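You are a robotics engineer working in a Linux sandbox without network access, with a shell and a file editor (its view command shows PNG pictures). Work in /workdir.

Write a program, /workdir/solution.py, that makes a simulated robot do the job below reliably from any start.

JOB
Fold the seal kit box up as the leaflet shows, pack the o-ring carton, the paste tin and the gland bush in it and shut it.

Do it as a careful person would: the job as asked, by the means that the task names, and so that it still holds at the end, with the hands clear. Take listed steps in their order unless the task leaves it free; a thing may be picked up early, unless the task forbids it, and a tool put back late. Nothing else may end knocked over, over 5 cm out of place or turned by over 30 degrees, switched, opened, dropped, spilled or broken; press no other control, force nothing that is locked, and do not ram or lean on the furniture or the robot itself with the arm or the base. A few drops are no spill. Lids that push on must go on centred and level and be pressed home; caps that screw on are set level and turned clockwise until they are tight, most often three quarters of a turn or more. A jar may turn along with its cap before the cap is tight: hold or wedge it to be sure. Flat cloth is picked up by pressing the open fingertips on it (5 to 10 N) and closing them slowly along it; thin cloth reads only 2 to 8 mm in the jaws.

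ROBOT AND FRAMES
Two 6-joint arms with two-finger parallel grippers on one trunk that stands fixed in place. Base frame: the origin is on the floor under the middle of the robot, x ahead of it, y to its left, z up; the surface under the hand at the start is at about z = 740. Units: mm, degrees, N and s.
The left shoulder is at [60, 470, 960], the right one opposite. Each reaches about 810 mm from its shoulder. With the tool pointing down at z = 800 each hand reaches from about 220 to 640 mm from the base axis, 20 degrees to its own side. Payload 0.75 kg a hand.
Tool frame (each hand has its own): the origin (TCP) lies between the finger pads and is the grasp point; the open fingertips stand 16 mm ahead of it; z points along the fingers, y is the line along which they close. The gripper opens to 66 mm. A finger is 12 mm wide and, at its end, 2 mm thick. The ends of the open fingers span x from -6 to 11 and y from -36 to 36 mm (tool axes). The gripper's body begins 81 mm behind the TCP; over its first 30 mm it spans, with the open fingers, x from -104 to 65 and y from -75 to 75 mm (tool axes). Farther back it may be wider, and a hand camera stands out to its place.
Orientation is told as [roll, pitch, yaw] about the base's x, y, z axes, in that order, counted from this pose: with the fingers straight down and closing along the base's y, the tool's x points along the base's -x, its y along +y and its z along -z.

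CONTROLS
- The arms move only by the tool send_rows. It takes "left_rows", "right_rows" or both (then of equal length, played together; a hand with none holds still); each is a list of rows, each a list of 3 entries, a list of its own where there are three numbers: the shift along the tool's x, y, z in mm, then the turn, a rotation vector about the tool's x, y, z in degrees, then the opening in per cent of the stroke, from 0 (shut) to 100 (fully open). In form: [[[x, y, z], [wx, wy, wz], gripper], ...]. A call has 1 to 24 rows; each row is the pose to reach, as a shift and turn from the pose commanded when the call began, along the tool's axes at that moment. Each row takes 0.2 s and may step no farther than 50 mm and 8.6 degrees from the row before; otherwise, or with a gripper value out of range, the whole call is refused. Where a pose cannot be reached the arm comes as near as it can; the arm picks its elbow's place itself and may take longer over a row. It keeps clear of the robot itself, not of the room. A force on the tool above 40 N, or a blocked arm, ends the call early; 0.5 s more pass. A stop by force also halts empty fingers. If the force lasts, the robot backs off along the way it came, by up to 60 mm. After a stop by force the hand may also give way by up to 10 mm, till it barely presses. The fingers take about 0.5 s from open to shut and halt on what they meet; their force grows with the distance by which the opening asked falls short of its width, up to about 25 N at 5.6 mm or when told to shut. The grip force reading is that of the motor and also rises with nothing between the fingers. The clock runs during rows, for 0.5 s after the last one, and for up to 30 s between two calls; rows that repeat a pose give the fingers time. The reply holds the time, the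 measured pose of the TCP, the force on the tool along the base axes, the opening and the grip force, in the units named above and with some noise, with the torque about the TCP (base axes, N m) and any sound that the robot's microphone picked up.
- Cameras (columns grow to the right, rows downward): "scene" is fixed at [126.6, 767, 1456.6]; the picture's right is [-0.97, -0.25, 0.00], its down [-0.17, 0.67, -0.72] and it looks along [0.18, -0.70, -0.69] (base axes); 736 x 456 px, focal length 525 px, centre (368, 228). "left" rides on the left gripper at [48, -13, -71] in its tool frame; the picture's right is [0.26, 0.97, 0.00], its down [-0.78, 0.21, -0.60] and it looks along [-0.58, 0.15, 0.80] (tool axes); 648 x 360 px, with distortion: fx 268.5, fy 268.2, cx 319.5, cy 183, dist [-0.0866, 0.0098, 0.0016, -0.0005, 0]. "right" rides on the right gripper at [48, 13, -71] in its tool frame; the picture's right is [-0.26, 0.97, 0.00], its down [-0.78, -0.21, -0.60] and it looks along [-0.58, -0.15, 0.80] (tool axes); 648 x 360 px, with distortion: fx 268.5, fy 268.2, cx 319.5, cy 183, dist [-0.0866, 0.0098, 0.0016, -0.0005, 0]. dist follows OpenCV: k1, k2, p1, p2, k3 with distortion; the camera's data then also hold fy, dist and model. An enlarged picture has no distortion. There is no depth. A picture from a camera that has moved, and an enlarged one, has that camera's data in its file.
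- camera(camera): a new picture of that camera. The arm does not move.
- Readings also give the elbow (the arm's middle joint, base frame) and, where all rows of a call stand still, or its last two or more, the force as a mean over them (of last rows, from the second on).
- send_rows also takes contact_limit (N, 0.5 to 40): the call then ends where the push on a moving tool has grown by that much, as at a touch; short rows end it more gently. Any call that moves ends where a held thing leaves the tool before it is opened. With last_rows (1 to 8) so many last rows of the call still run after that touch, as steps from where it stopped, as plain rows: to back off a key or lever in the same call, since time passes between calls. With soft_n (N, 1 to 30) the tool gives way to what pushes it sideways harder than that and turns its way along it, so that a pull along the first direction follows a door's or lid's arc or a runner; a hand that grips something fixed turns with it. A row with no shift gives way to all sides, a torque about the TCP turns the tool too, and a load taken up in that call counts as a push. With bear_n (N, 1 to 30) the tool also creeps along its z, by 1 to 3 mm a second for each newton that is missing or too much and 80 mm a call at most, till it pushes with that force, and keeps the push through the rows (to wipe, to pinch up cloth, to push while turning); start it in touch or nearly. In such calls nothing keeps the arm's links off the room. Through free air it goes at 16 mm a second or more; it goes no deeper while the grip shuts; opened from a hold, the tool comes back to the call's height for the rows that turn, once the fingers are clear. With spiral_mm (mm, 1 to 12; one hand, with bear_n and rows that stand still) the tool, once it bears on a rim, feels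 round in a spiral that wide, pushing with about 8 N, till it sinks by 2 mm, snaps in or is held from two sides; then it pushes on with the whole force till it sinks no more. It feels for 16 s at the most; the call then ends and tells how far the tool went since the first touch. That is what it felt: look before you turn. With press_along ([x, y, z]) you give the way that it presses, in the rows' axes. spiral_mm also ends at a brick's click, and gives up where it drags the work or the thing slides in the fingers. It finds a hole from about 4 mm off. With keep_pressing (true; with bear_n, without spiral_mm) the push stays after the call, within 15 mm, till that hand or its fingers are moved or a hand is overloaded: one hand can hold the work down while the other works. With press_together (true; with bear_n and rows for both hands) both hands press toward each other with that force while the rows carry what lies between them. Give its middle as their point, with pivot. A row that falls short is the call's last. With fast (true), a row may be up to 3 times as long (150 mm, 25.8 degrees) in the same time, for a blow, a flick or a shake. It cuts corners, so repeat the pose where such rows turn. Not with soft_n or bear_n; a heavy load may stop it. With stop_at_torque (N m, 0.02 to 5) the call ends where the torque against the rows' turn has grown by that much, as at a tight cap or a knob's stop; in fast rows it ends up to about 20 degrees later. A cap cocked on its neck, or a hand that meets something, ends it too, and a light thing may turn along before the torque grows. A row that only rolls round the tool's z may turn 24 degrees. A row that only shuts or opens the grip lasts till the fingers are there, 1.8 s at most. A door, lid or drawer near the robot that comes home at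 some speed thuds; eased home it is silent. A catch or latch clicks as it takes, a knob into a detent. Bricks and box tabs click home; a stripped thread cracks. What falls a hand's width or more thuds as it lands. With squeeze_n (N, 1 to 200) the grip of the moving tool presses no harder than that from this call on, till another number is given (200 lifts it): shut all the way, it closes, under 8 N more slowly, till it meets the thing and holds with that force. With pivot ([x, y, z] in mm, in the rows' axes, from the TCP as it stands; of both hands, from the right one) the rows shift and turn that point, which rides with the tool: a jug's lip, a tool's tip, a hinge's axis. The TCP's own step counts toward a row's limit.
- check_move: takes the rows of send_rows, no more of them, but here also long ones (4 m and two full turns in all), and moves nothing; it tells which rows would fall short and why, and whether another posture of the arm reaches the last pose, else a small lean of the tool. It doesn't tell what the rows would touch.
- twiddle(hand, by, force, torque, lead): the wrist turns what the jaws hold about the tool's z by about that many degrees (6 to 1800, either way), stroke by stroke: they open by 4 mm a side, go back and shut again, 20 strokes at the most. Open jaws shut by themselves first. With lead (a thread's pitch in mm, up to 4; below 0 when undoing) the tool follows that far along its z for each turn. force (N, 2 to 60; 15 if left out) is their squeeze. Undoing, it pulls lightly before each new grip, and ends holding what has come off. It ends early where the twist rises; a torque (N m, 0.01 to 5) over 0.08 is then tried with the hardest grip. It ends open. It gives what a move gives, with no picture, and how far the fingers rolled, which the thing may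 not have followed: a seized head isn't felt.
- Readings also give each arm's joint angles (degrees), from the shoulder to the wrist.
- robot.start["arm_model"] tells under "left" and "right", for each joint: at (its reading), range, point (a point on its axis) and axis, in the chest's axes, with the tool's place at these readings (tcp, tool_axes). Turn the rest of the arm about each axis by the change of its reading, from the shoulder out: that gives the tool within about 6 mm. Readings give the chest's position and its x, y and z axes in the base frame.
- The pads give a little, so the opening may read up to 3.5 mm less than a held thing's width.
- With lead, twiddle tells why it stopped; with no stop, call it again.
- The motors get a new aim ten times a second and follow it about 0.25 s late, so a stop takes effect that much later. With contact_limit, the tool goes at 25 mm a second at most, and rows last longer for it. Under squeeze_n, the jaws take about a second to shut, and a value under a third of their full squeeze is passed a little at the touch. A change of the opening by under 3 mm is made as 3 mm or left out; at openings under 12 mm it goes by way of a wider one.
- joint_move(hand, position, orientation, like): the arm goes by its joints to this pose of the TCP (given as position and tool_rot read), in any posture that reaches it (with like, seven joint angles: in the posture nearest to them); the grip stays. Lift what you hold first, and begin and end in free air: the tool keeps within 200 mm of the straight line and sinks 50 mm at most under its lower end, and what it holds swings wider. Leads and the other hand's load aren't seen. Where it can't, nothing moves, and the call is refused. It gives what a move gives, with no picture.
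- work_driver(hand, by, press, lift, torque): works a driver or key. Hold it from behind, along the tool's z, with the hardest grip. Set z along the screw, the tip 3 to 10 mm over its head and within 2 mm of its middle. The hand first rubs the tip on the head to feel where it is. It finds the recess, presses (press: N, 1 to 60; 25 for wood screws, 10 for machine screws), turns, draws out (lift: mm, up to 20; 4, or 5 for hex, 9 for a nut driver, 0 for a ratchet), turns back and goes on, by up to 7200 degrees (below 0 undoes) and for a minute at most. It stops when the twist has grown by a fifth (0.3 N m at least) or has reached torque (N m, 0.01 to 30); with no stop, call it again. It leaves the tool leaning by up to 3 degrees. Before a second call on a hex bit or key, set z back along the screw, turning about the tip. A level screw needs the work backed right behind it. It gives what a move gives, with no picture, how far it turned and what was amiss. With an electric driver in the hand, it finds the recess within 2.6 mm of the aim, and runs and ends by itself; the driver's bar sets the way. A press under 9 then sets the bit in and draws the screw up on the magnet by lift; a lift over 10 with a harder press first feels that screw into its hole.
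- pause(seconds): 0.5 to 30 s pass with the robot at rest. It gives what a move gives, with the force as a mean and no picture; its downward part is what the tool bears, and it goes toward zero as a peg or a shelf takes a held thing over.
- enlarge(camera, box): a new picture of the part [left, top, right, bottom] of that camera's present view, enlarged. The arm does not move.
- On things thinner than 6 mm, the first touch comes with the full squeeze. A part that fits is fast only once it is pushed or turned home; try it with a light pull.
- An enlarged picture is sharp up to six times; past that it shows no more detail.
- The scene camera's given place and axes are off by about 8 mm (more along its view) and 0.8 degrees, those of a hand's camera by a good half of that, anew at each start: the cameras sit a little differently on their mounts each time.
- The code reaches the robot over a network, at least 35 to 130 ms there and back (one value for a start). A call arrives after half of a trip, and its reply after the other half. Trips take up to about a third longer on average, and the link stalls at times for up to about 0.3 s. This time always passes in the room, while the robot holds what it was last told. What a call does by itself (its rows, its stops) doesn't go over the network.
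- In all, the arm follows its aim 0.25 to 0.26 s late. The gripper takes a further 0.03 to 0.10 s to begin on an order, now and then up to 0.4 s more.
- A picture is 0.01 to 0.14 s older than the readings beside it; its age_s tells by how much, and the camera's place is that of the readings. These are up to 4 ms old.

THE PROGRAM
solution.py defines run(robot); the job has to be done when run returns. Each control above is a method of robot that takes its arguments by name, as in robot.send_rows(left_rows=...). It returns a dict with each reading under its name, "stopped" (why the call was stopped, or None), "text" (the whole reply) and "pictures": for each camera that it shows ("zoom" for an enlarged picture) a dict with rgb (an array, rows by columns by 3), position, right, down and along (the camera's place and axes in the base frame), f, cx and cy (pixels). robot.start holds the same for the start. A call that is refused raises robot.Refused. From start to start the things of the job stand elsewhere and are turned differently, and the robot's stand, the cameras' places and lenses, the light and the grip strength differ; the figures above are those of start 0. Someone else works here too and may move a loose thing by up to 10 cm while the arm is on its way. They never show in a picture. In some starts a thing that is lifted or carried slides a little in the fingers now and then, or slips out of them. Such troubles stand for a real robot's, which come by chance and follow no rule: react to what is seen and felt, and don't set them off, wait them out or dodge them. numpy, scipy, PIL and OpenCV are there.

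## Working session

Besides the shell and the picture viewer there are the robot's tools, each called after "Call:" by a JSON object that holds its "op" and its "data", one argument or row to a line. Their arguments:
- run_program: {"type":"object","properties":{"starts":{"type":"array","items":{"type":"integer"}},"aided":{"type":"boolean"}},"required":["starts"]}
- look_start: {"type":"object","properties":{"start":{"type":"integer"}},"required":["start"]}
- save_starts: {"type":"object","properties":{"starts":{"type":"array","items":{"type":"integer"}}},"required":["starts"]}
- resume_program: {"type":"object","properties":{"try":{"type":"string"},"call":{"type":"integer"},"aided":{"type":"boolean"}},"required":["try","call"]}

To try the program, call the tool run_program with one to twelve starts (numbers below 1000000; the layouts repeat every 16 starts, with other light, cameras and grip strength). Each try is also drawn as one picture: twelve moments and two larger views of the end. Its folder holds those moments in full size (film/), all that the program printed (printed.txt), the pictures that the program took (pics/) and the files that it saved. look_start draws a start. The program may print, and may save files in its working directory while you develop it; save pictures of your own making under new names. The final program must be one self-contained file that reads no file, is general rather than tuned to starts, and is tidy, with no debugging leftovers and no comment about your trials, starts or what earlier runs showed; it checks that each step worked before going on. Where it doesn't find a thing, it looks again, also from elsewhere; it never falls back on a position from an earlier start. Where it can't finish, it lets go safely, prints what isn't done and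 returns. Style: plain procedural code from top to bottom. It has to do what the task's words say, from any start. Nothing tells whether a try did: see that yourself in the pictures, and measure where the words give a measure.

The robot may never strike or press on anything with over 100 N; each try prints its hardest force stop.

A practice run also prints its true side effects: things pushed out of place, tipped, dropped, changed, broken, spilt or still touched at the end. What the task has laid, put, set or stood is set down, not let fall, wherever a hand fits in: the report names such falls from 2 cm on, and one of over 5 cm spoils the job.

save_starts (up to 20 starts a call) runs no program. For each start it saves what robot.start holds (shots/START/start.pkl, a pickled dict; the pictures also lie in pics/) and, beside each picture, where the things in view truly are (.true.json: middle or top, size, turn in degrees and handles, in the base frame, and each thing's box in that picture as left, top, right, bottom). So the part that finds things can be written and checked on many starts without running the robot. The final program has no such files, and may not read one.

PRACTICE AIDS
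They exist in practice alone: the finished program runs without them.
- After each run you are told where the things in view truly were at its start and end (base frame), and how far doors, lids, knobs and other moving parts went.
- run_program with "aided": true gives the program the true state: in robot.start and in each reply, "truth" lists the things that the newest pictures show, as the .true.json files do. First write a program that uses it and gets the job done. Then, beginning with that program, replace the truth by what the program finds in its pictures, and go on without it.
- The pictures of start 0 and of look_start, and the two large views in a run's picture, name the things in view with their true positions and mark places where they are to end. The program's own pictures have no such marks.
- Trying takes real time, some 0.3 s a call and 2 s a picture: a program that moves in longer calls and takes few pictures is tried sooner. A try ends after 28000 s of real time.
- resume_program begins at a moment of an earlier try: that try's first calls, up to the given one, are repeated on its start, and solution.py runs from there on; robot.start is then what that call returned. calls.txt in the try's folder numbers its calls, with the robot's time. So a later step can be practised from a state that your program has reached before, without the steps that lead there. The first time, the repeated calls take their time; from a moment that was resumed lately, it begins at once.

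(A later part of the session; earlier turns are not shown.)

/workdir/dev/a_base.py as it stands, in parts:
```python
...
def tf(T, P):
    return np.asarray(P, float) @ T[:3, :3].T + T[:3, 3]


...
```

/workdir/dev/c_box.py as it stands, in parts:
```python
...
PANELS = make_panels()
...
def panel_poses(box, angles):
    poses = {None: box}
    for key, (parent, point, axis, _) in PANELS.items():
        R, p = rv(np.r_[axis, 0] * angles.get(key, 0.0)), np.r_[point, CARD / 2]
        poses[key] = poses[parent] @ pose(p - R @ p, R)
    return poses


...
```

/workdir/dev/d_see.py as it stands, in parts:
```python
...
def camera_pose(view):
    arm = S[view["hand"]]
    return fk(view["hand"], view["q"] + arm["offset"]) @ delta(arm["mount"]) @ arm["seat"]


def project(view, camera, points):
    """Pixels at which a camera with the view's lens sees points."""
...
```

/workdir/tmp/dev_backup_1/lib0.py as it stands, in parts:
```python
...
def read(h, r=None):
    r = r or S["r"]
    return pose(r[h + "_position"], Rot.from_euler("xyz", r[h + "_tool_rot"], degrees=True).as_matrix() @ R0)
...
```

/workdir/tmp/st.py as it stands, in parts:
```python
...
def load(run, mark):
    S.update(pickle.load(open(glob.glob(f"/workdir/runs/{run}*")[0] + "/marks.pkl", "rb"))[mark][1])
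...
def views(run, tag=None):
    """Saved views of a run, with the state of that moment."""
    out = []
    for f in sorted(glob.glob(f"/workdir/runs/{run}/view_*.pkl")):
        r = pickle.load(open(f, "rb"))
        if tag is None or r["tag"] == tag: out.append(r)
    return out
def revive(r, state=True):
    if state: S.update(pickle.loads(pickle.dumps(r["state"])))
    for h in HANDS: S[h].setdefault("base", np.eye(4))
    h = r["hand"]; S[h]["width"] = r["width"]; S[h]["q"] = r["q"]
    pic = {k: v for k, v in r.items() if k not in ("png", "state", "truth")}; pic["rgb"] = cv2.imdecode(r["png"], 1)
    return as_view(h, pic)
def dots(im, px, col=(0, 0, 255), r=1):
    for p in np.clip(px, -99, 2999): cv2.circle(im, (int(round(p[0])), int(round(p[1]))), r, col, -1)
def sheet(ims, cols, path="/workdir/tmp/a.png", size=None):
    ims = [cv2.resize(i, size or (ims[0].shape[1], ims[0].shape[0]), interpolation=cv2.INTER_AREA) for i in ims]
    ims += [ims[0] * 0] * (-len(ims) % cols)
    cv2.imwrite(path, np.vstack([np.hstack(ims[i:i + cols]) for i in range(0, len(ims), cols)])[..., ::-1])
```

Call:
{"op": "run_program", "data": {
  "starts": [12,5],
  "aided": true
}}

```text
start 12: the program ran to its end; ended at 2015 s after 811 calls; force stops 0; side effects: none; picture: runs/060_start12/film.png
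truly, at the start (base frame, mm): seal kit box middle [312.0, 55.0, 741.0], turned -3.0 degrees; o-ring carton middle [492.0, -113.0, 750.0], turned -86.0 degrees; seal kit box inside top [312.0, 57.0, 743.0], turned -3.0 degrees; paste tin middle [343.0, -240.0, 749.0], turned -52.0 degrees; gland bush middle [261.0, -166.0, 750.0], turned -93.0 degrees; jack ram middle [432.0, -407.0, 820.0], turned -90.0 degrees; seal kit box inner wall middle [302.0, -109.0, 741.0], turned to -0.0 degrees (shut 90.0, open 0.0); seal kit box wall top middle [304.0, -81.0, 741.0], turned to -0.0 degrees (shut 90.0, open 0.0); wiper ring middle [344.0, -409.0, 769.0], turned -90.0 degrees; seal kit box right front ear middle [417.0, -58.0, 741.0], turned to -0.0 degrees (shut 90.0, open 0.0); seal kit box front wall middle [306.0, -52.0, 741.0], turned to -0.0 degrees (shut 90.0, open 0.0); seal kit box left side middle [200.0, 62.0, 741.0], turned to -0.0 degrees (shut 90.0, open 0.0); seal kit box back wall middle [318.0, 162.0, 741.0], turned to -0.0 degrees (shut 90.0, open 0.0); oil tank middle [512.0, -417.0, 808.0], turned -90.0 degrees; seal kit box left front ear middle [194.0, -46.0, 741.0], turned to -0.0 degrees (shut 90.0, open 0.0); seal kit box left back ear middle [206.0, 168.0, 741.0], turned to 0.0 degrees (shut 90.0, open 0.0)
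truly, at the end (base frame, mm): seal kit box middle [351.0, 58.0, 741.0], turned 8.0 degrees; o-ring carton middle [372.0, 81.0, 753.0], turned -114.0 degrees; seal kit box inside top [351.0, 60.0, 743.0], turned 8.0 degrees; paste tin middle [297.0, 73.0, 752.0], turned -99.0 degrees; gland bush middle [342.0, 27.0, 753.0], turned -131.0 degrees; jack ram middle [432.0, -407.0, 820.0], turned -90.0 degrees; wiper ring middle [344.0, -409.0, 769.0], turned -90.0 degrees; oil tank middle [512.0, -417.0, 808.0], turned -90.0 degrees; tank o-ring middle [332.0, -504.0, 769.0], turned -90.0 degrees; top nut middle [424.0, -499.0, 771.0], turned -90.0 degrees; jack parts board middle [424.0, -459.0, 755.0], turned -90.0 degrees; ram cylinder middle [516.0, -507.0, 805.0], turned -90.0 degrees; seal kit box back wall middle [340.0, 140.0, 767.0], turned to 87.5 degrees (shut 90.0, open 0.0); seal kit box right back ear middle [398.0, 144.0, 767.0], turned to 89.5 degrees (shut 90.0, open 0.0); seal kit box left back ear middle [283.0, 128.0, 767.0], turned to 89.5 degrees (shut 90.0, open 0.0); seal kit box lid middle [350.0, 65.0, 792.0], turned to 92.7 degrees (shut 90.0, open 0.0)
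truly, parts that move: seal kit box inner wall turns from 90 (shut) to 0 (open) degrees: -0 at the start, -0 to 110.4 on the way, 90.4 at the end; seal kit box wall top turns from 90 (shut) to 0 (open) degrees: -0 at the start, -0.6 to 97.7 on the way, 88.8 at the end; seal kit box right front ear turns from 90 (shut) to 0 (open) degrees: -0 at the start, -28.6 to 148.1 on the way, 89.6 at the end; seal kit box front wall turns from 90 (shut) to 0 (open) degrees: -0 at the start, -1.6 to 90.6 on the way, 89.4 at the end; seal kit box left side turns from 90 (shut) to 0 (open) degrees: -0 at the start, -0 to 148.8 on the way, 89.8 at the end; seal kit box back wall turns from 90 (shut) to 0 (open) degrees: -0 at the start, -1.1 to 91.1 on the way, 87.5 at the end; seal kit box left front ear turns from 90 (shut) to 0 (open) degrees: -0 at the start, -29.3 to 147.3 on the way, 89.6 at the end; seal kit box left back ear turns from 90 (shut) to 0 (open) degrees: 0 at the start, -29.7 to 148.2 on the way, 89.5 at the end

start 5: the program ran to its end; ended at 1771 s after 703 calls; force stops 1, the hardest at 49 N; side effects: none; picture: runs/060_start5/film.png
truly, at the start (base frame, mm): seal kit box middle [399.0, 102.0, 741.0], turned 16.0 degrees; o-ring carton middle [274.0, -108.0, 750.0], turned 17.0 degrees; seal kit box inside top [398.0, 104.0, 743.0], turned 16.0 degrees; paste tin middle [496.0, -179.0, 749.0], turned -55.0 degrees; gland bush middle [637.0, -136.0, 750.0], turned -26.0 degrees; jack ram middle [432.0, -307.0, 820.0], turned -90.0 degrees; wiper ring middle [344.0, -309.0, 769.0], turned -90.0 degrees; oil tank middle [512.0, -317.0, 808.0], turned -90.0 degrees; seal kit box left side middle [291.0, 72.0, 741.0], turned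 to 0.0 degrees (shut 90.0, open 0.0); seal kit box inner wall middle [443.0, -56.0, 741.0], turned to -0.0 degrees (shut 90.0, open 0.0); seal kit box back wall middle [370.0, 206.0, 741.0], turned to -0.0 degrees (shut 90.0, open 0.0); seal kit box left back ear middle [262.0, 175.0, 741.0], turned to 0.0 degrees (shut 90.0, open 0.0); seal kit box wall top middle [436.0, -29.0, 741.0], turned to -0.0 degrees (shut 90.0, open 0.0); seal kit box left front ear middle [320.0, -31.0, 741.0], turned to -0.0 degrees (shut 90.0, open 0.0); seal kit box front wall middle [428.0, -1.0, 741.0], turned to -0.0 degrees (shut 90.0, open 0.0); jack parts board middle [424.0, -359.0, 755.0], turned -90.0 degrees
truly, at the end (base frame, mm): seal kit box middle [402.0, 68.0, 742.0], turned 4.0 degrees; o-ring carton middle [326.0, -209.0, 750.0], turned -175.0 degrees; seal kit box inside top [402.0, 70.0, 743.0], turned 4.0 degrees; paste tin middle [496.0, -179.0, 749.0], turned -55.0 degrees; gland bush middle [421.0, -205.0, 750.0], turned -49.0 degrees; jack ram middle [432.0, -307.0, 820.0], turned -90.0 degrees; tank o-ring middle [332.0, -404.0, 769.0], turned -90.0 degrees; wiper ring middle [344.0, -309.0, 769.0], turned -90.0 degrees; seal kit box lid flap middle [379.0, 357.0, 762.0], turned to 78.5 degrees (shut 90.0, open 0.0); top nut middle [424.0, -399.0, 771.0], turned -90.0 degrees; oil tank middle [512.0, -317.0, 808.0], turned -90.0 degrees; ram cylinder middle [516.0, -407.0, 805.0], turned -90.0 degrees; seal kit box left lid wing middle [304.0, 274.0, 761.0], turned to 90.4 degrees (shut 90.0, open 0.0); jack parts board middle [424.0, -359.0, 755.0], turned -90.0 degrees; seal kit box right lid wing middle [467.0, 286.0, 761.0], turned to 89.0 degrees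 (shut 90.0, open 0.0); seal kit box lid middle [386.0, 277.0, 741.0], turned to 0.0 degrees (shut 90.0, open 0.0)
truly, parts that move: seal kit box left side turns from 90 (shut) to 0 (open) degrees: 0 at the start, 0 to 149.4 on the way, 88.5 at the end; seal kit box inner wall turns from 90 (shut) to 0 (open) degrees: -0 at the start, -0 to 88.1 on the way, 45.9 at the end; seal kit box back wall turns from 90 (shut) to 0 (open) degrees: -0 at the start, -1.2 to 0.8 on the way, -0 at the end; seal kit box left back ear turns from 90 (shut) to 0 (open) degrees: 0 at the start, -33.5 to 148.4 on the way, 87.6 at the end; seal kit box wall top turns from 90 (shut) to 0 (open) degrees: -0 at the start, -0.6 to 11.8 on the way, 1 at the end; seal kit box left front ear turns from 90 (shut) to 0 (open) degrees: -0 at the start, -33 to 147.7 on the way, 87.2 at the end; seal kit box front wall turns from 90 (shut) to 0 (open) degrees: -0 at the start, -1.7 to 19.8 on the way, 4.8 at the end; seal kit box right side turns from 90 (shut) to 0 (open) degrees: 0 at the start, 0 to 149.4 on the way, 87 at the end
```

```bash
cd /workdir; grep -E "^(look|MARK|drag|item|over |grasp|carried|aside|END|stopped|things|NO|  SOUND)|stroke" runs/060_start12/notes.txt | sed -E 's/ (nearB|farB|nearF|farF)=[-0-9.]+//g; s/(stroke: width [0-9.]+).*/\1/; s/ tilt -?0.0//' | cut -c1-150
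```

```text
MARK find_blank call 44 t None
things [638.2   0.4] 2.6399999999999997 0.57387155 [ 511.3 -418.3] 0.49769455 [(array([ 494.6, -114.6]), 92, np.float32(0.79)), (array([ 343.8, -240.8
MARK find_things call 57 t None
far left (1, 0) stroke: width 39.6
look 1 far call 73 box [315.1  55.6 740. ] -3.7 far=6
far left (1, 0) stroke: width 45.4
look 2 far call 89 box [315.6  55.9 740. ] -2.6 far=24
look 3 far call 123 box [314.6  58.6 740. ] -2.7 far=88
MARK first call 123 t 270.4
drag to [395. 200.] 3 by far left
look 4 far call 138 box [396. 200. 740.] 3.0 far=88
near left (1, 0) stroke: width 38.2
look 5 near call 154 box [398.6 199.8 740. ] 3.2 near=12 far=88
near left (1, 0) stroke: width 45.5
look 6 near call 170 box [401.  198.4 740. ] 3.6 near=27 far=88
look 7 near call 205 box [402.7 197.2 740. ] 3.1 near=88 far=87
MARK sides call 205 t 461.6
MARK fold_sides call 205 t 461.6
drag to [370. 210.] 5 by far left
look 8 far call 220 box [370.7 211.5 740. ] 4.9 near=88 far=87
look 9 far back ear call 243 box [370.9 211.5 740. ] 4.8 near=88 far=87
look 10 near back ear call 266 box [371.3 212.1 740. ] 4.8 near=88 far=87
look 11 far front ear call 287 box [372. 212. 740.] 4.5 near=88 far=86
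look 12 near front ear call 308 box [371.9 212.  740. ] 4.5 near=88 far=86
MARK fold_ears call 308 t 814.4
inner left (-1, 0) stroke: width 42.6
look 13 inner call 321 box [374.5 210.6 740. ] 3.3 near=88 far=89 inner=13
inner left (-1, 0) stroke: width 38.7
look 14 inner call 336 box [376.1 212.1 740. ] 1.7 near=88 far=89 inner=22
MARK started call 336 t 891.2
look 15 front call 360 box [375.4 212.6 740. ] 1.8 near=88 far=89 front=49 inner=23
MARK raised call 360 t 961.8
drag to [345.  60.] 20 by far left
look 16 far call 376 box [343.6  60.5 740. ] 19.5 near=88 far=88 front=48 inner=23
MARK over call 382 t 1013.9
stopped: stopped in row 3 (right hand): the held thing left the tool; the commanded pose is now the measured one
stopped: stopped in row 3 (right hand): the held thing left the tool; the commanded pose is now the measured one
stopped: stopped in row 3 (right hand): the held thing left the tool; the commanded pose is now the measured one
  SOUND 402 heard: click, click
MARK clamp call 402 t 1038.3
look 17 inner call 415 box [343.7  63.3 740. ] 20.3 near=90 far=90 front=90 top=79 inner=100
MARK rolled call 415 t 1064.9
look 18 inner call 436 box [343.8  63.  740. ] 20.2 near=90 far=90 front=89 top=91 inner=88
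MARK fold_front call 436 t 1117.4
drag to [390.  70.] 3 by far left
look 19 far call 450 box [389.8  70.7 740. ] 3.1 near=90 far=90 front=90 top=91 inner=88
look 20 back call 466 box [388.8  94.6 792.8] 3.3 tilt 40.0 near=90 far=90 front=89 top=90 inner=90 back=40
MARK rocked call 466 t 1206.5
far wing left (1, 0) stroke: width 29.2
look 21 far wing call 479 box [391.4  91.5 788.2] 2.9 tilt 36.0 near=90 far=90 front=89 top=90 inner=90 back=38 lid=-2
far wing left (1, 0) stroke: width 39.3
look 22 far wing call 492 box [391.7  92.6 789.4] 3.4 tilt 37.0 near=90 far=90 front=89 top=90 inner=90 back=37
far wing left (1, 0) stroke: width 35.4
look 23 far wing call 505 box [393.6  92.  787.1] 3.6 tilt 35.0 near=90 far=90 front=89 top=90 inner=90 back=37 lid=-2 farW=34
look 24 far wing call 540 box [389.7  94.8 785.9] 3.2 tilt 34.0 near=90 far=90 front=89 top=90 inner=90 back=36 lid=-2 farW=92
MARK far wing call 540 t 1389.7
near wing left (1, 0) stroke: width 39.3
look 25 near wing call 555 box [388.3  95.7 787.1] 3.4 tilt 35.0 near=90 far=90 front=89 top=90 inner=90 back=35 nearW=20 farW=92
drag to [404.2  81.8] 3 by far wing left
look 26 far wing call 571 box [402.6  95.4 785.9] 3.0 tilt 34.0 near=90 far=90 front=89 top=90 inner=90 back=35 nearW=20 farW=91
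look 27 near wing call 603 box [405.9  96.3 785.9] 2.8 tilt 34.0 near=90 far=90 front=89 top=90 inner=90 back=35 lid=-2 nearW=86 farW=91
MARK near wing call 603 t 1535.5
flap left (1, 0) stroke: width 39.6
look 28 flap call 618 box [405.8  97.9 787.1] 2.8 tilt 35.0 near=90 far=90 front=89 top=90 inner=90 back=35 flap=19 nearW=86 farW=91
look 29 flap call 650 box [403.   98.5 788.2] 2.7 tilt 36.0 near=90 far=90 front=89 top=90 inner=90 back=36 flap=80 nearW=86 farW=91
MARK flap call 650 t 1642.2
look 30 back call 665 box [403.5  82.  740. ] 2.6 near=90 far=90 front=89 top=89 inner=90 back=37 flap=80 nearW=86 farW=91
MARK fold_back call 665 t 1681.3
item o-ring carton 0 [ 495.  -114.6] 0.72612965
drag to [350.  55.] 8 by far left
look 31 far call 683 box [354.   57.9 740. ] 7.5 near=90 far=90 front=89 top=89 inner=90 back=37 flap=80 nearW=86 farW=91
over o-ring carton [-0.6  1.4] 0.6435932
grasp o-ring carton 49.0
carried True 49.1
look 32 floor call 704 box [354.   57.9 740. ] 7.5 near=90 far=90 front=89 top=89 inner=90 back=37 flap=80 nearW=86 farW=91
item o-ring carton 0 [377.5  83.4] 0.7415917
MARK o-ring carton call 706 t None
item paste tin 0 [ 343.  -240.8] 0.7379391
over paste tin [-31.2 -31.2] 0.0
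item paste tin 0 [ 306.8 -277. ] 0.0
item paste tin 1 [ 325.8 -155.8] 0.7794095
over paste tin [ 0.  -0.8] 0.75
grasp paste tin 45.0
carried True 45.0
look 33 floor call 737 box [354.   57.9 740. ] 7.5 near=90 far=90 front=89 top=89 inner=90 back=37 flap=80 nearW=86 farW=91
item paste tin 0 [300.8  73.4] 0.4934663
item paste tin 1 [301.2  71.2] 0.5170265
MARK paste tin call 742 t None
item gland bush 0 [ 262.  -166.8] 0.62935734
over gland bush [0. 0.] 0.6459214
grasp gland bush 40.6
carried True 40.6
look 34 floor call 765 box [354.   57.9 740. ] 7.5 near=90 far=90 front=89 top=89 inner=90 back=37 flap=80 nearW=86 farW=91
item gland bush 0 [345.4  27.5] 0.40820473
item gland bush 1 [346.  27.] 0.43053117
item gland bush 2 [345.4  27.4] 0.41346115
item gland bush 3 [345.   27.4] 0.3764244
MARK gland bush call 775 t None
MARK pack_all call 775 t None
MARK half call 787 t 1949.4
MARK guided call 793 t 1960.4
MARK home call 800 t 1970.1
look 35 lid call 811 box [354.   57.9 740. ] 7.5 near=90 far=90 front=89 top=89 inner=90 back=88 lid=93 flap=87 nearW=88 farW=91
MARK shut_box call 811 t 2014.5
```

View /workdir/runs/060_start12/film.png

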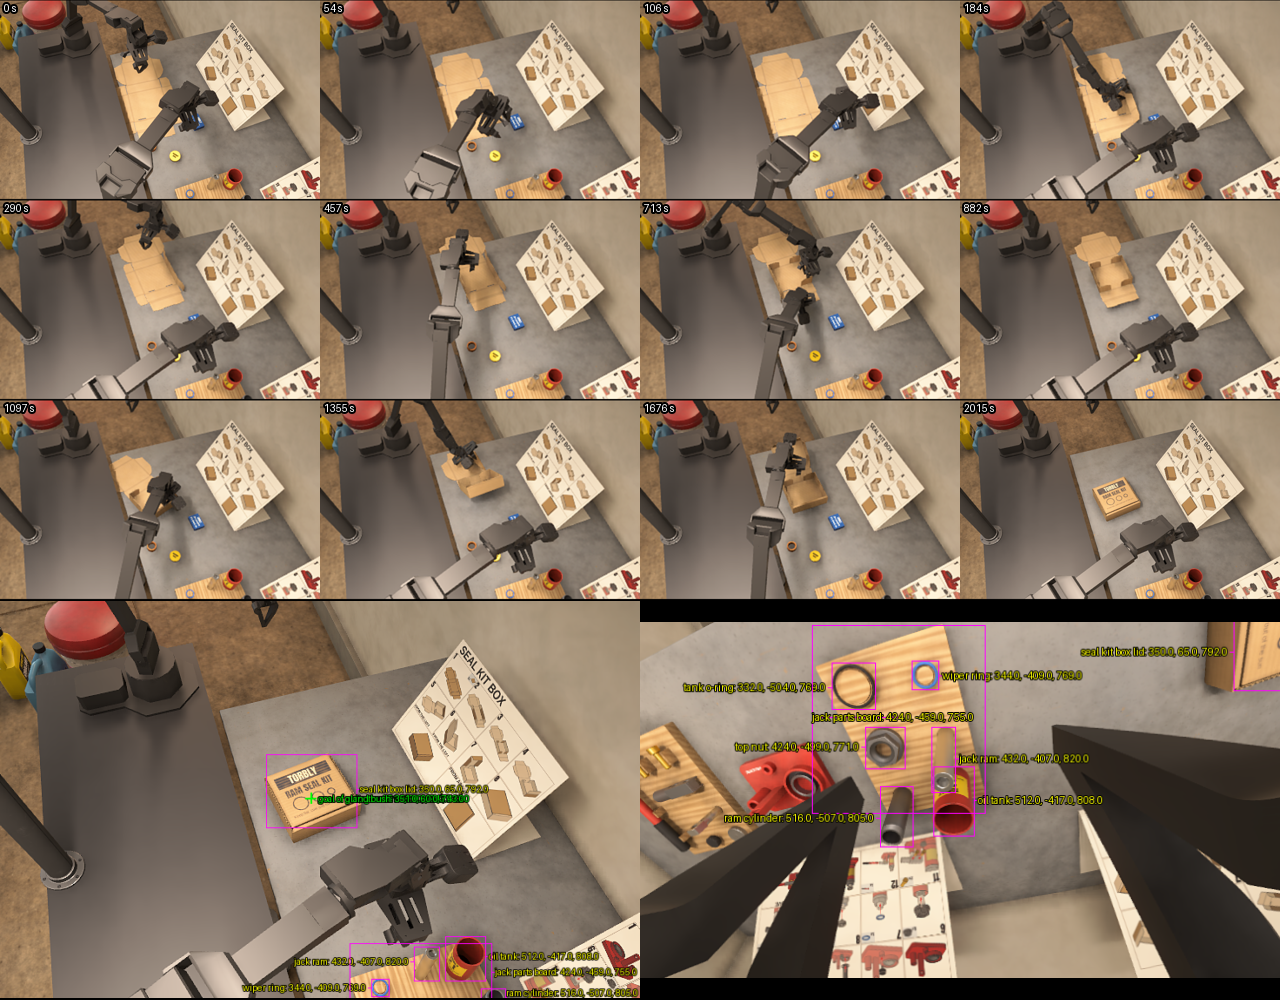

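```bash
cd /workdir; grep -E "^(look|MARK|drag|END|stopped|NO|  SOUND|raised|rock|turned)|stroke" runs/060_start5/notes.txt | sed -E 's/ (nearB|farB|nearF|farF)=[-0-9.]+//g; s/(stroke: width [0-9.]+).*/\1/; s/ tilt -?0.0//' | cut -c1-130 | head -62; grep -n "^#" runs/060_start5/notes.txt | head -12 | cut -c1-120
```

```text
MARK find_blank call 43 t None
MARK find_things call 55 t None
far left (1, 0) stroke: width 39.3
look 1 far call 68 box [396.9  98.3 740. ] 15.2 
far left (1, 0) stroke: width 36.8
look 2 far call 81 box [399.1  99.  740. ] 15.4 far=4
far left (1, 0) stroke: width 47.3
look 3 far call 94 box [398.4  99.  740. ] 15.3 far=20
look 4 far call 128 box [397.1  97.7 740. ] 15.3 far=88
MARK first call 128 t 283.5
drag to [395. 200.] 3 by far left
look 5 far call 142 box [392.8 198.2 740. ] 2.9 far=88
near left (1, 0) stroke: width 37.8
look 6 near call 158 box [394.5 196.9 740. ] 3.1 near=10 far=88
near left (1, 0) stroke: width 46.8
look 7 near call 174 box [394.7 195.9 740. ] 3.5 near=25 far=88
look 8 near call 210 box [397.2 200.6 740. ] 3.5 near=89 far=88
MARK sides call 210 t 467.1
MARK fold_sides call 210 t 467.1
drag to [370. 210.] 5 by far left
look 9 far call 224 box [369.8 209.3 740. ] 5.1 near=89 far=88
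look 10 far back ear call 245 box [369.8 209.1 740. ] 5.1 near=89 far=88
look 11 near back ear call 267 box [369.8 209.3 740. ] 5.1 near=89 far=88
look 12 far front ear call 288 box [370.9 209.4 740. ] 4.9 near=89 far=88
look 13 near front ear call 308 box [371. 210. 740.] 4.9 near=89 far=88
MARK fold_ears call 308 t 804.6
inner left (-1, 0) stroke: width 42.6
look 14 inner call 321 box [373.  209.1 740. ] 4.0 near=89 far=89 inner=12
inner left (-1, 0) stroke: width 40.5
look 15 inner call 334 box [373.7 207.1 740. ] 3.2 near=89 far=89 inner=22
MARK started call 334 t 877.8
raised inner=21.4 near=88.6 far=89.0 box [379.0, 210.0, 741.0] 4.0 t0
look 16 front call 353 box [373.  207.9 740. ] 3.6 near=89 far=89 inner=21
MARK raised call 353 t 941.9
drag to [345.  60.] 26 by far left
look 17 far call 367 box [344.6  58.6 740. ] 26.0 near=89 far=88 inner=21
stopped: stopped in row 6 (right hand): the force on the tool passed its limit at 49 N (the readings are from after the stop); the
MARK over call 374 t 989.8
MARK clamp call 386 t 1004.1
look 18 inner call 400 box [307.7 141.7 740. ] 26.4 near=89 far=88 front=6 inner=46
MARK rolled call 400 t 1030.8
look 19 inner call 420 box [307.7 141.8 740. ] 26.4 near=89 far=88 front=6 inner=46
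MARK fold_front call 420 t 1078.2
drag to [390.  70.] 3 by far left
look 20 far call 437 box [388.9  69.8 740. ] 3.1 near=88 far=87 front=6 inner=46
rock: width 0.0 front=5.8 inner=46.4 near=88.5 far=87.1 top=1.1 box [397.0, 72.0, 742.0] 4.0 t0
turned 0.0 near=88.5 far=87.1 box [397.0, 72.0, 742.0] 4.0 t0
look 21 back call 455 box [388.9  69.8 740. ] 3.1 near=88 far=87 front=6 inner=46
MARK rocked call 455 t 1175.0
far wing left (1, 0) stroke: width 29.1
look 22 far wing call 471 box [388.5  67.7 740. ] 4.0 near=88 far=87 front=6 inner=46
far wing left (1, 0) stroke: width 31.6
look 23 far wing call 484 box [391.   68.5 740. ] 3.9 near=88 far=87 front=6 inner=46 farW=4
far wing left (1, 0) stroke: width 39.1
look 24 far wing call 498 box [391.3  68.2 740. ] 5.0 near=88 far=87 front=6 inner=46 farW=20
look 25 far wing call 531 box [390.6  68.9 740. ] 4.6 near=88 far=87 front=5 inner=46 farW=89
MARK far wing call 531 t 1357.8
near wing left (1, 0) stroke: width 32.3
look 26 near wing call 546 box [391.1  68.5 740. ] 4.3 near=88 far=87 front=5 inner=46 nearW=14 farW=89
near wing left (1, 0) stroke: width 38.2
look 27 near wing call 562 box [394.5  66.5 740. ] 4.8 near=88 far=87 front=5 inner=46 nearW=28 farW=89
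look 28 near wing call 595 box [396.   69.7 740. ] 4.8 near=88 far=87 front=5 inner=46 nearW=90 farW=89
79:#374 over r at [   0.5 -162.1   14.3] err [0. 0. 0.] F [-0.7 -0.5  3.5] w 33.7 | inner=21.4 nearB=88.6 nearF=88.2 nea
81:#375 f6 r at [ -8.2 -73.2  58.9] err [ -8.2   1.5 -12.6] F [-3.  -4.  -4.5] w 34.4 | front=19.8 inner=39.4 nearB=88.0
82:#376 f9 r at [ -9.6 -64.1  55.8] err [ -9.6   5.9 -13.3] F [-8.7 -6.2  0.9] w 34.3 | front=17.9 inner=37.4 nearB=87.9
83:#377 f11 r at [-11.1 -60.9  49.8] err [-11.1   5.3 -15.6] F [-5.7 -4.3  2.9] w 34.2 | front=14.8 inner=35.6 nearB=87.
84:#378 f12 r at [-11.4 -61.2  41.1] err [-11.4   2.3 -20. ] F [-7.  -4.6  1.1] w 34.2 | front=11.8 inner=30.9 nearB=87.
85:#379 down r at [ -2.7 -75.2  26.4] err [-2.7 -4.9 -8.5] F [-9.3 -4.6  0.9] w 28.1 | front=9.9 inner=27.5 nearB=87.8 n
86:#380 down r at [ -1.3 -71.2  24.8] err [-1.3 -3.4 -4.1] F [-9.6 -5.2  1. ] w 25.2 | front=10.5 inner=27.7 nearB=87.8 
87:#381 down r at [  0.5 -69.3  20.6] err [ 0.5 -1.4 -1.4] F [-10.   -6.4   0.7] w 25.2 | front=9.4 inner=27.1 nearB=87.
88:#382 down r at [  4.1 -68.1  16.8] err [4.1 0.9 1.8] F [ 2.5 -0.6  3.7] w 22.4 | front=1.6 inner=38.7 nearB=87.8 near
89:#383 up3 r at [  3.4 -59.2  28.1] err [ 3.4  9.8 10.1] F [2.5 1.9 0. ] w 2.2 | inner=74.9 nearB=87.8 nearF=87.3 near=
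90:#384 seat2 r at [  3.5 -59.2  26.6] err [3.5 9.8 9.8] F [ 7.5  4.6 12.2] w 2.0 | inner=83.6 nearB=87.8 nearF=87.3 nea
91:#385 seat8 r at [  3.5 -59.1  26.1] err [ 3.5  9.9 10.2] F [ 6.5  4.  20. ] w 2.0 | inner=87.1 nearB=87.8 nearF=87.3 
```

```bash
cd /workdir; ls -l --time-style=full-iso runs/060_start12 | awk '{print $7,$5,$9}' | sed -n '2,200p' | awk 'NR%14==0' ; sed -n '60,140p' runs/060_start12/calls.txt | cut -c1-90; du -sh runs/060_start12
```

```text
21:07:55.741108504 4309 look_010.pkl
21:17:20.691889628 4493 look_024.pkl
21:24:58.499386447 12288 pics
20:59:37.130455322 276891 view_0029.pkl
21:00:48.079802267 307905 view_0069.pkl
21:04:07.707837822 297954 view_0164.pkl
21:07:53.613088302 289111 view_0265.pkl
21:11:42.221261355 310619 view_0357.pkl
21:14:56.375629185 311826 view_0460.pkl
21:17:18.532919874 286711 view_0539.pkl
21:20:18.618507686 308839 view_0646.pkl
21:21:51.039506815 301134 view_0708.pkl
21:23:13.058109080 328862 view_0764.pkl
60 131.2 s send_rows
61 132.4 s send_rows
62 133.6 s send_rows
63 135.0 s send_rows
64 144.7 s send_rows
65 146.7 s send_rows
66 150.3 s send_rows
67 150.5 s enlarge
68 153.0 s send_rows
69 153.1 s enlarge
70 156.1 s send_rows
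71 159.8 s send_rows
72 159.9 s enlarge
73 163.6 s send_rows
74 168.1 s send_rows
75 169.3 s send_rows
76 170.5 s send_rows
77 171.7 s send_rows
78 172.9 s send_rows
79 174.4 s send_rows
80 184.5 s send_rows
81 186.5 s send_rows
82 190.2 s send_rows
83 190.3 s enlarge
84 192.8 s send_rows
85 192.9 s enlarge
86 196.0 s send_rows
87 199.6 s send_rows
88 199.7 s enlarge
89 203.4 s send_rows
90 207.9 s send_rows
91 208.9 s send_rows
92 210.4 s send_rows
93 214.9 s send_rows
94 217.7 s send_rows
95 218.7 s send_rows
96 219.8 s send_rows
97 220.8 s send_rows
98 222.4 s send_rows
99 224.0 s pause
100 225.0 s send_rows
101 228.1 s pause
102 229.1 s send_rows
103 232.2 s pause
104 233.2 s send_rows
105 236.3 s pause
106 237.3 s send_rows
107 240.4 s pause
108 241.5 s send_rows
109 244.6 s pause
110 245.6 s send_rows
111 247.1 s send_rows
112 248.7 s send_rows
113 249.7 s send_rows
114 252.1 s send_rows
115 254.7 s send_rows
116 257.2 s send_rows
117 257.3 s enlarge
118 259.8 s send_rows
119 259.9 s enlarge
120 262.9 s send_rows
121 266.6 s send_rows
122 266.7 s enlarge
123 270.4 s send_rows
124 274.6 s send_rows
125 275.6 s send_rows
126 276.9 s send_rows
127 278.3 s send_rows
128 280.1 s send_rows
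129 284.1 s send_rows
130 287.2 s send_rows
131 289.8 s send_rows
132 289.9 s enlarge
133 292.2 s send_rows
134 292.3 s enlarge
135 295.0 s send_rows
136 299.6 s send_rows
137 299.7 s enlarge
138 304.4 s send_rows
139 308.7 s send_rows
140 309.9 s send_rows
92M	runs/060_start12
```

```bash
cd /workdir; cat > tmp/lk.py <<'E'
exec(open('/workdir/tmp/st.py').read())
import functools
@functools.lru_cache(None)
def run_views(run): return views(run)
def looks(run):
    out={}
    for r in run_views(run):
        if isinstance(r["tag"],tuple): out.setdefault(r["tag"],[]).append(r)
    return out
def truth(run,n): return pickle.load(open(f"/workdir/runs/{run}/look_{n:03d}.pkl","rb"))
def draw(v,box,angles,col=(0,255,0)):
    im=v["rgb"].copy(); P=panel_poses(box,angles)
    for k,p in PANELS.items():
        o=np.array(p[3]); pts=np.vstack([a+(b-a)*np.linspace(0,1,int(np.linalg.norm(b-a)/6)+2)[:,None] for a,b in zip(o,np.roll(o,-1,0))])
        dots(im,project(v,camera_pose(v),tf(P[k],np.c_[pts,np.full(len(pts),1.5)])),col,0)
    return im
E
cat > tmp/t.py <<'E'
exec(open('/workdir/tmp/lk.py').read())
L=looks("060_start12"); ims=[]
for (n,key),rs in L.items():
    if n in (2,9,15,17,23,35): ims+=[revive(r)["rgb"] for r in rs]
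sheet(ims,3,size=(540,300))
E
timeout 100 python3 tmp/t.py
```

```text
(no output)
```

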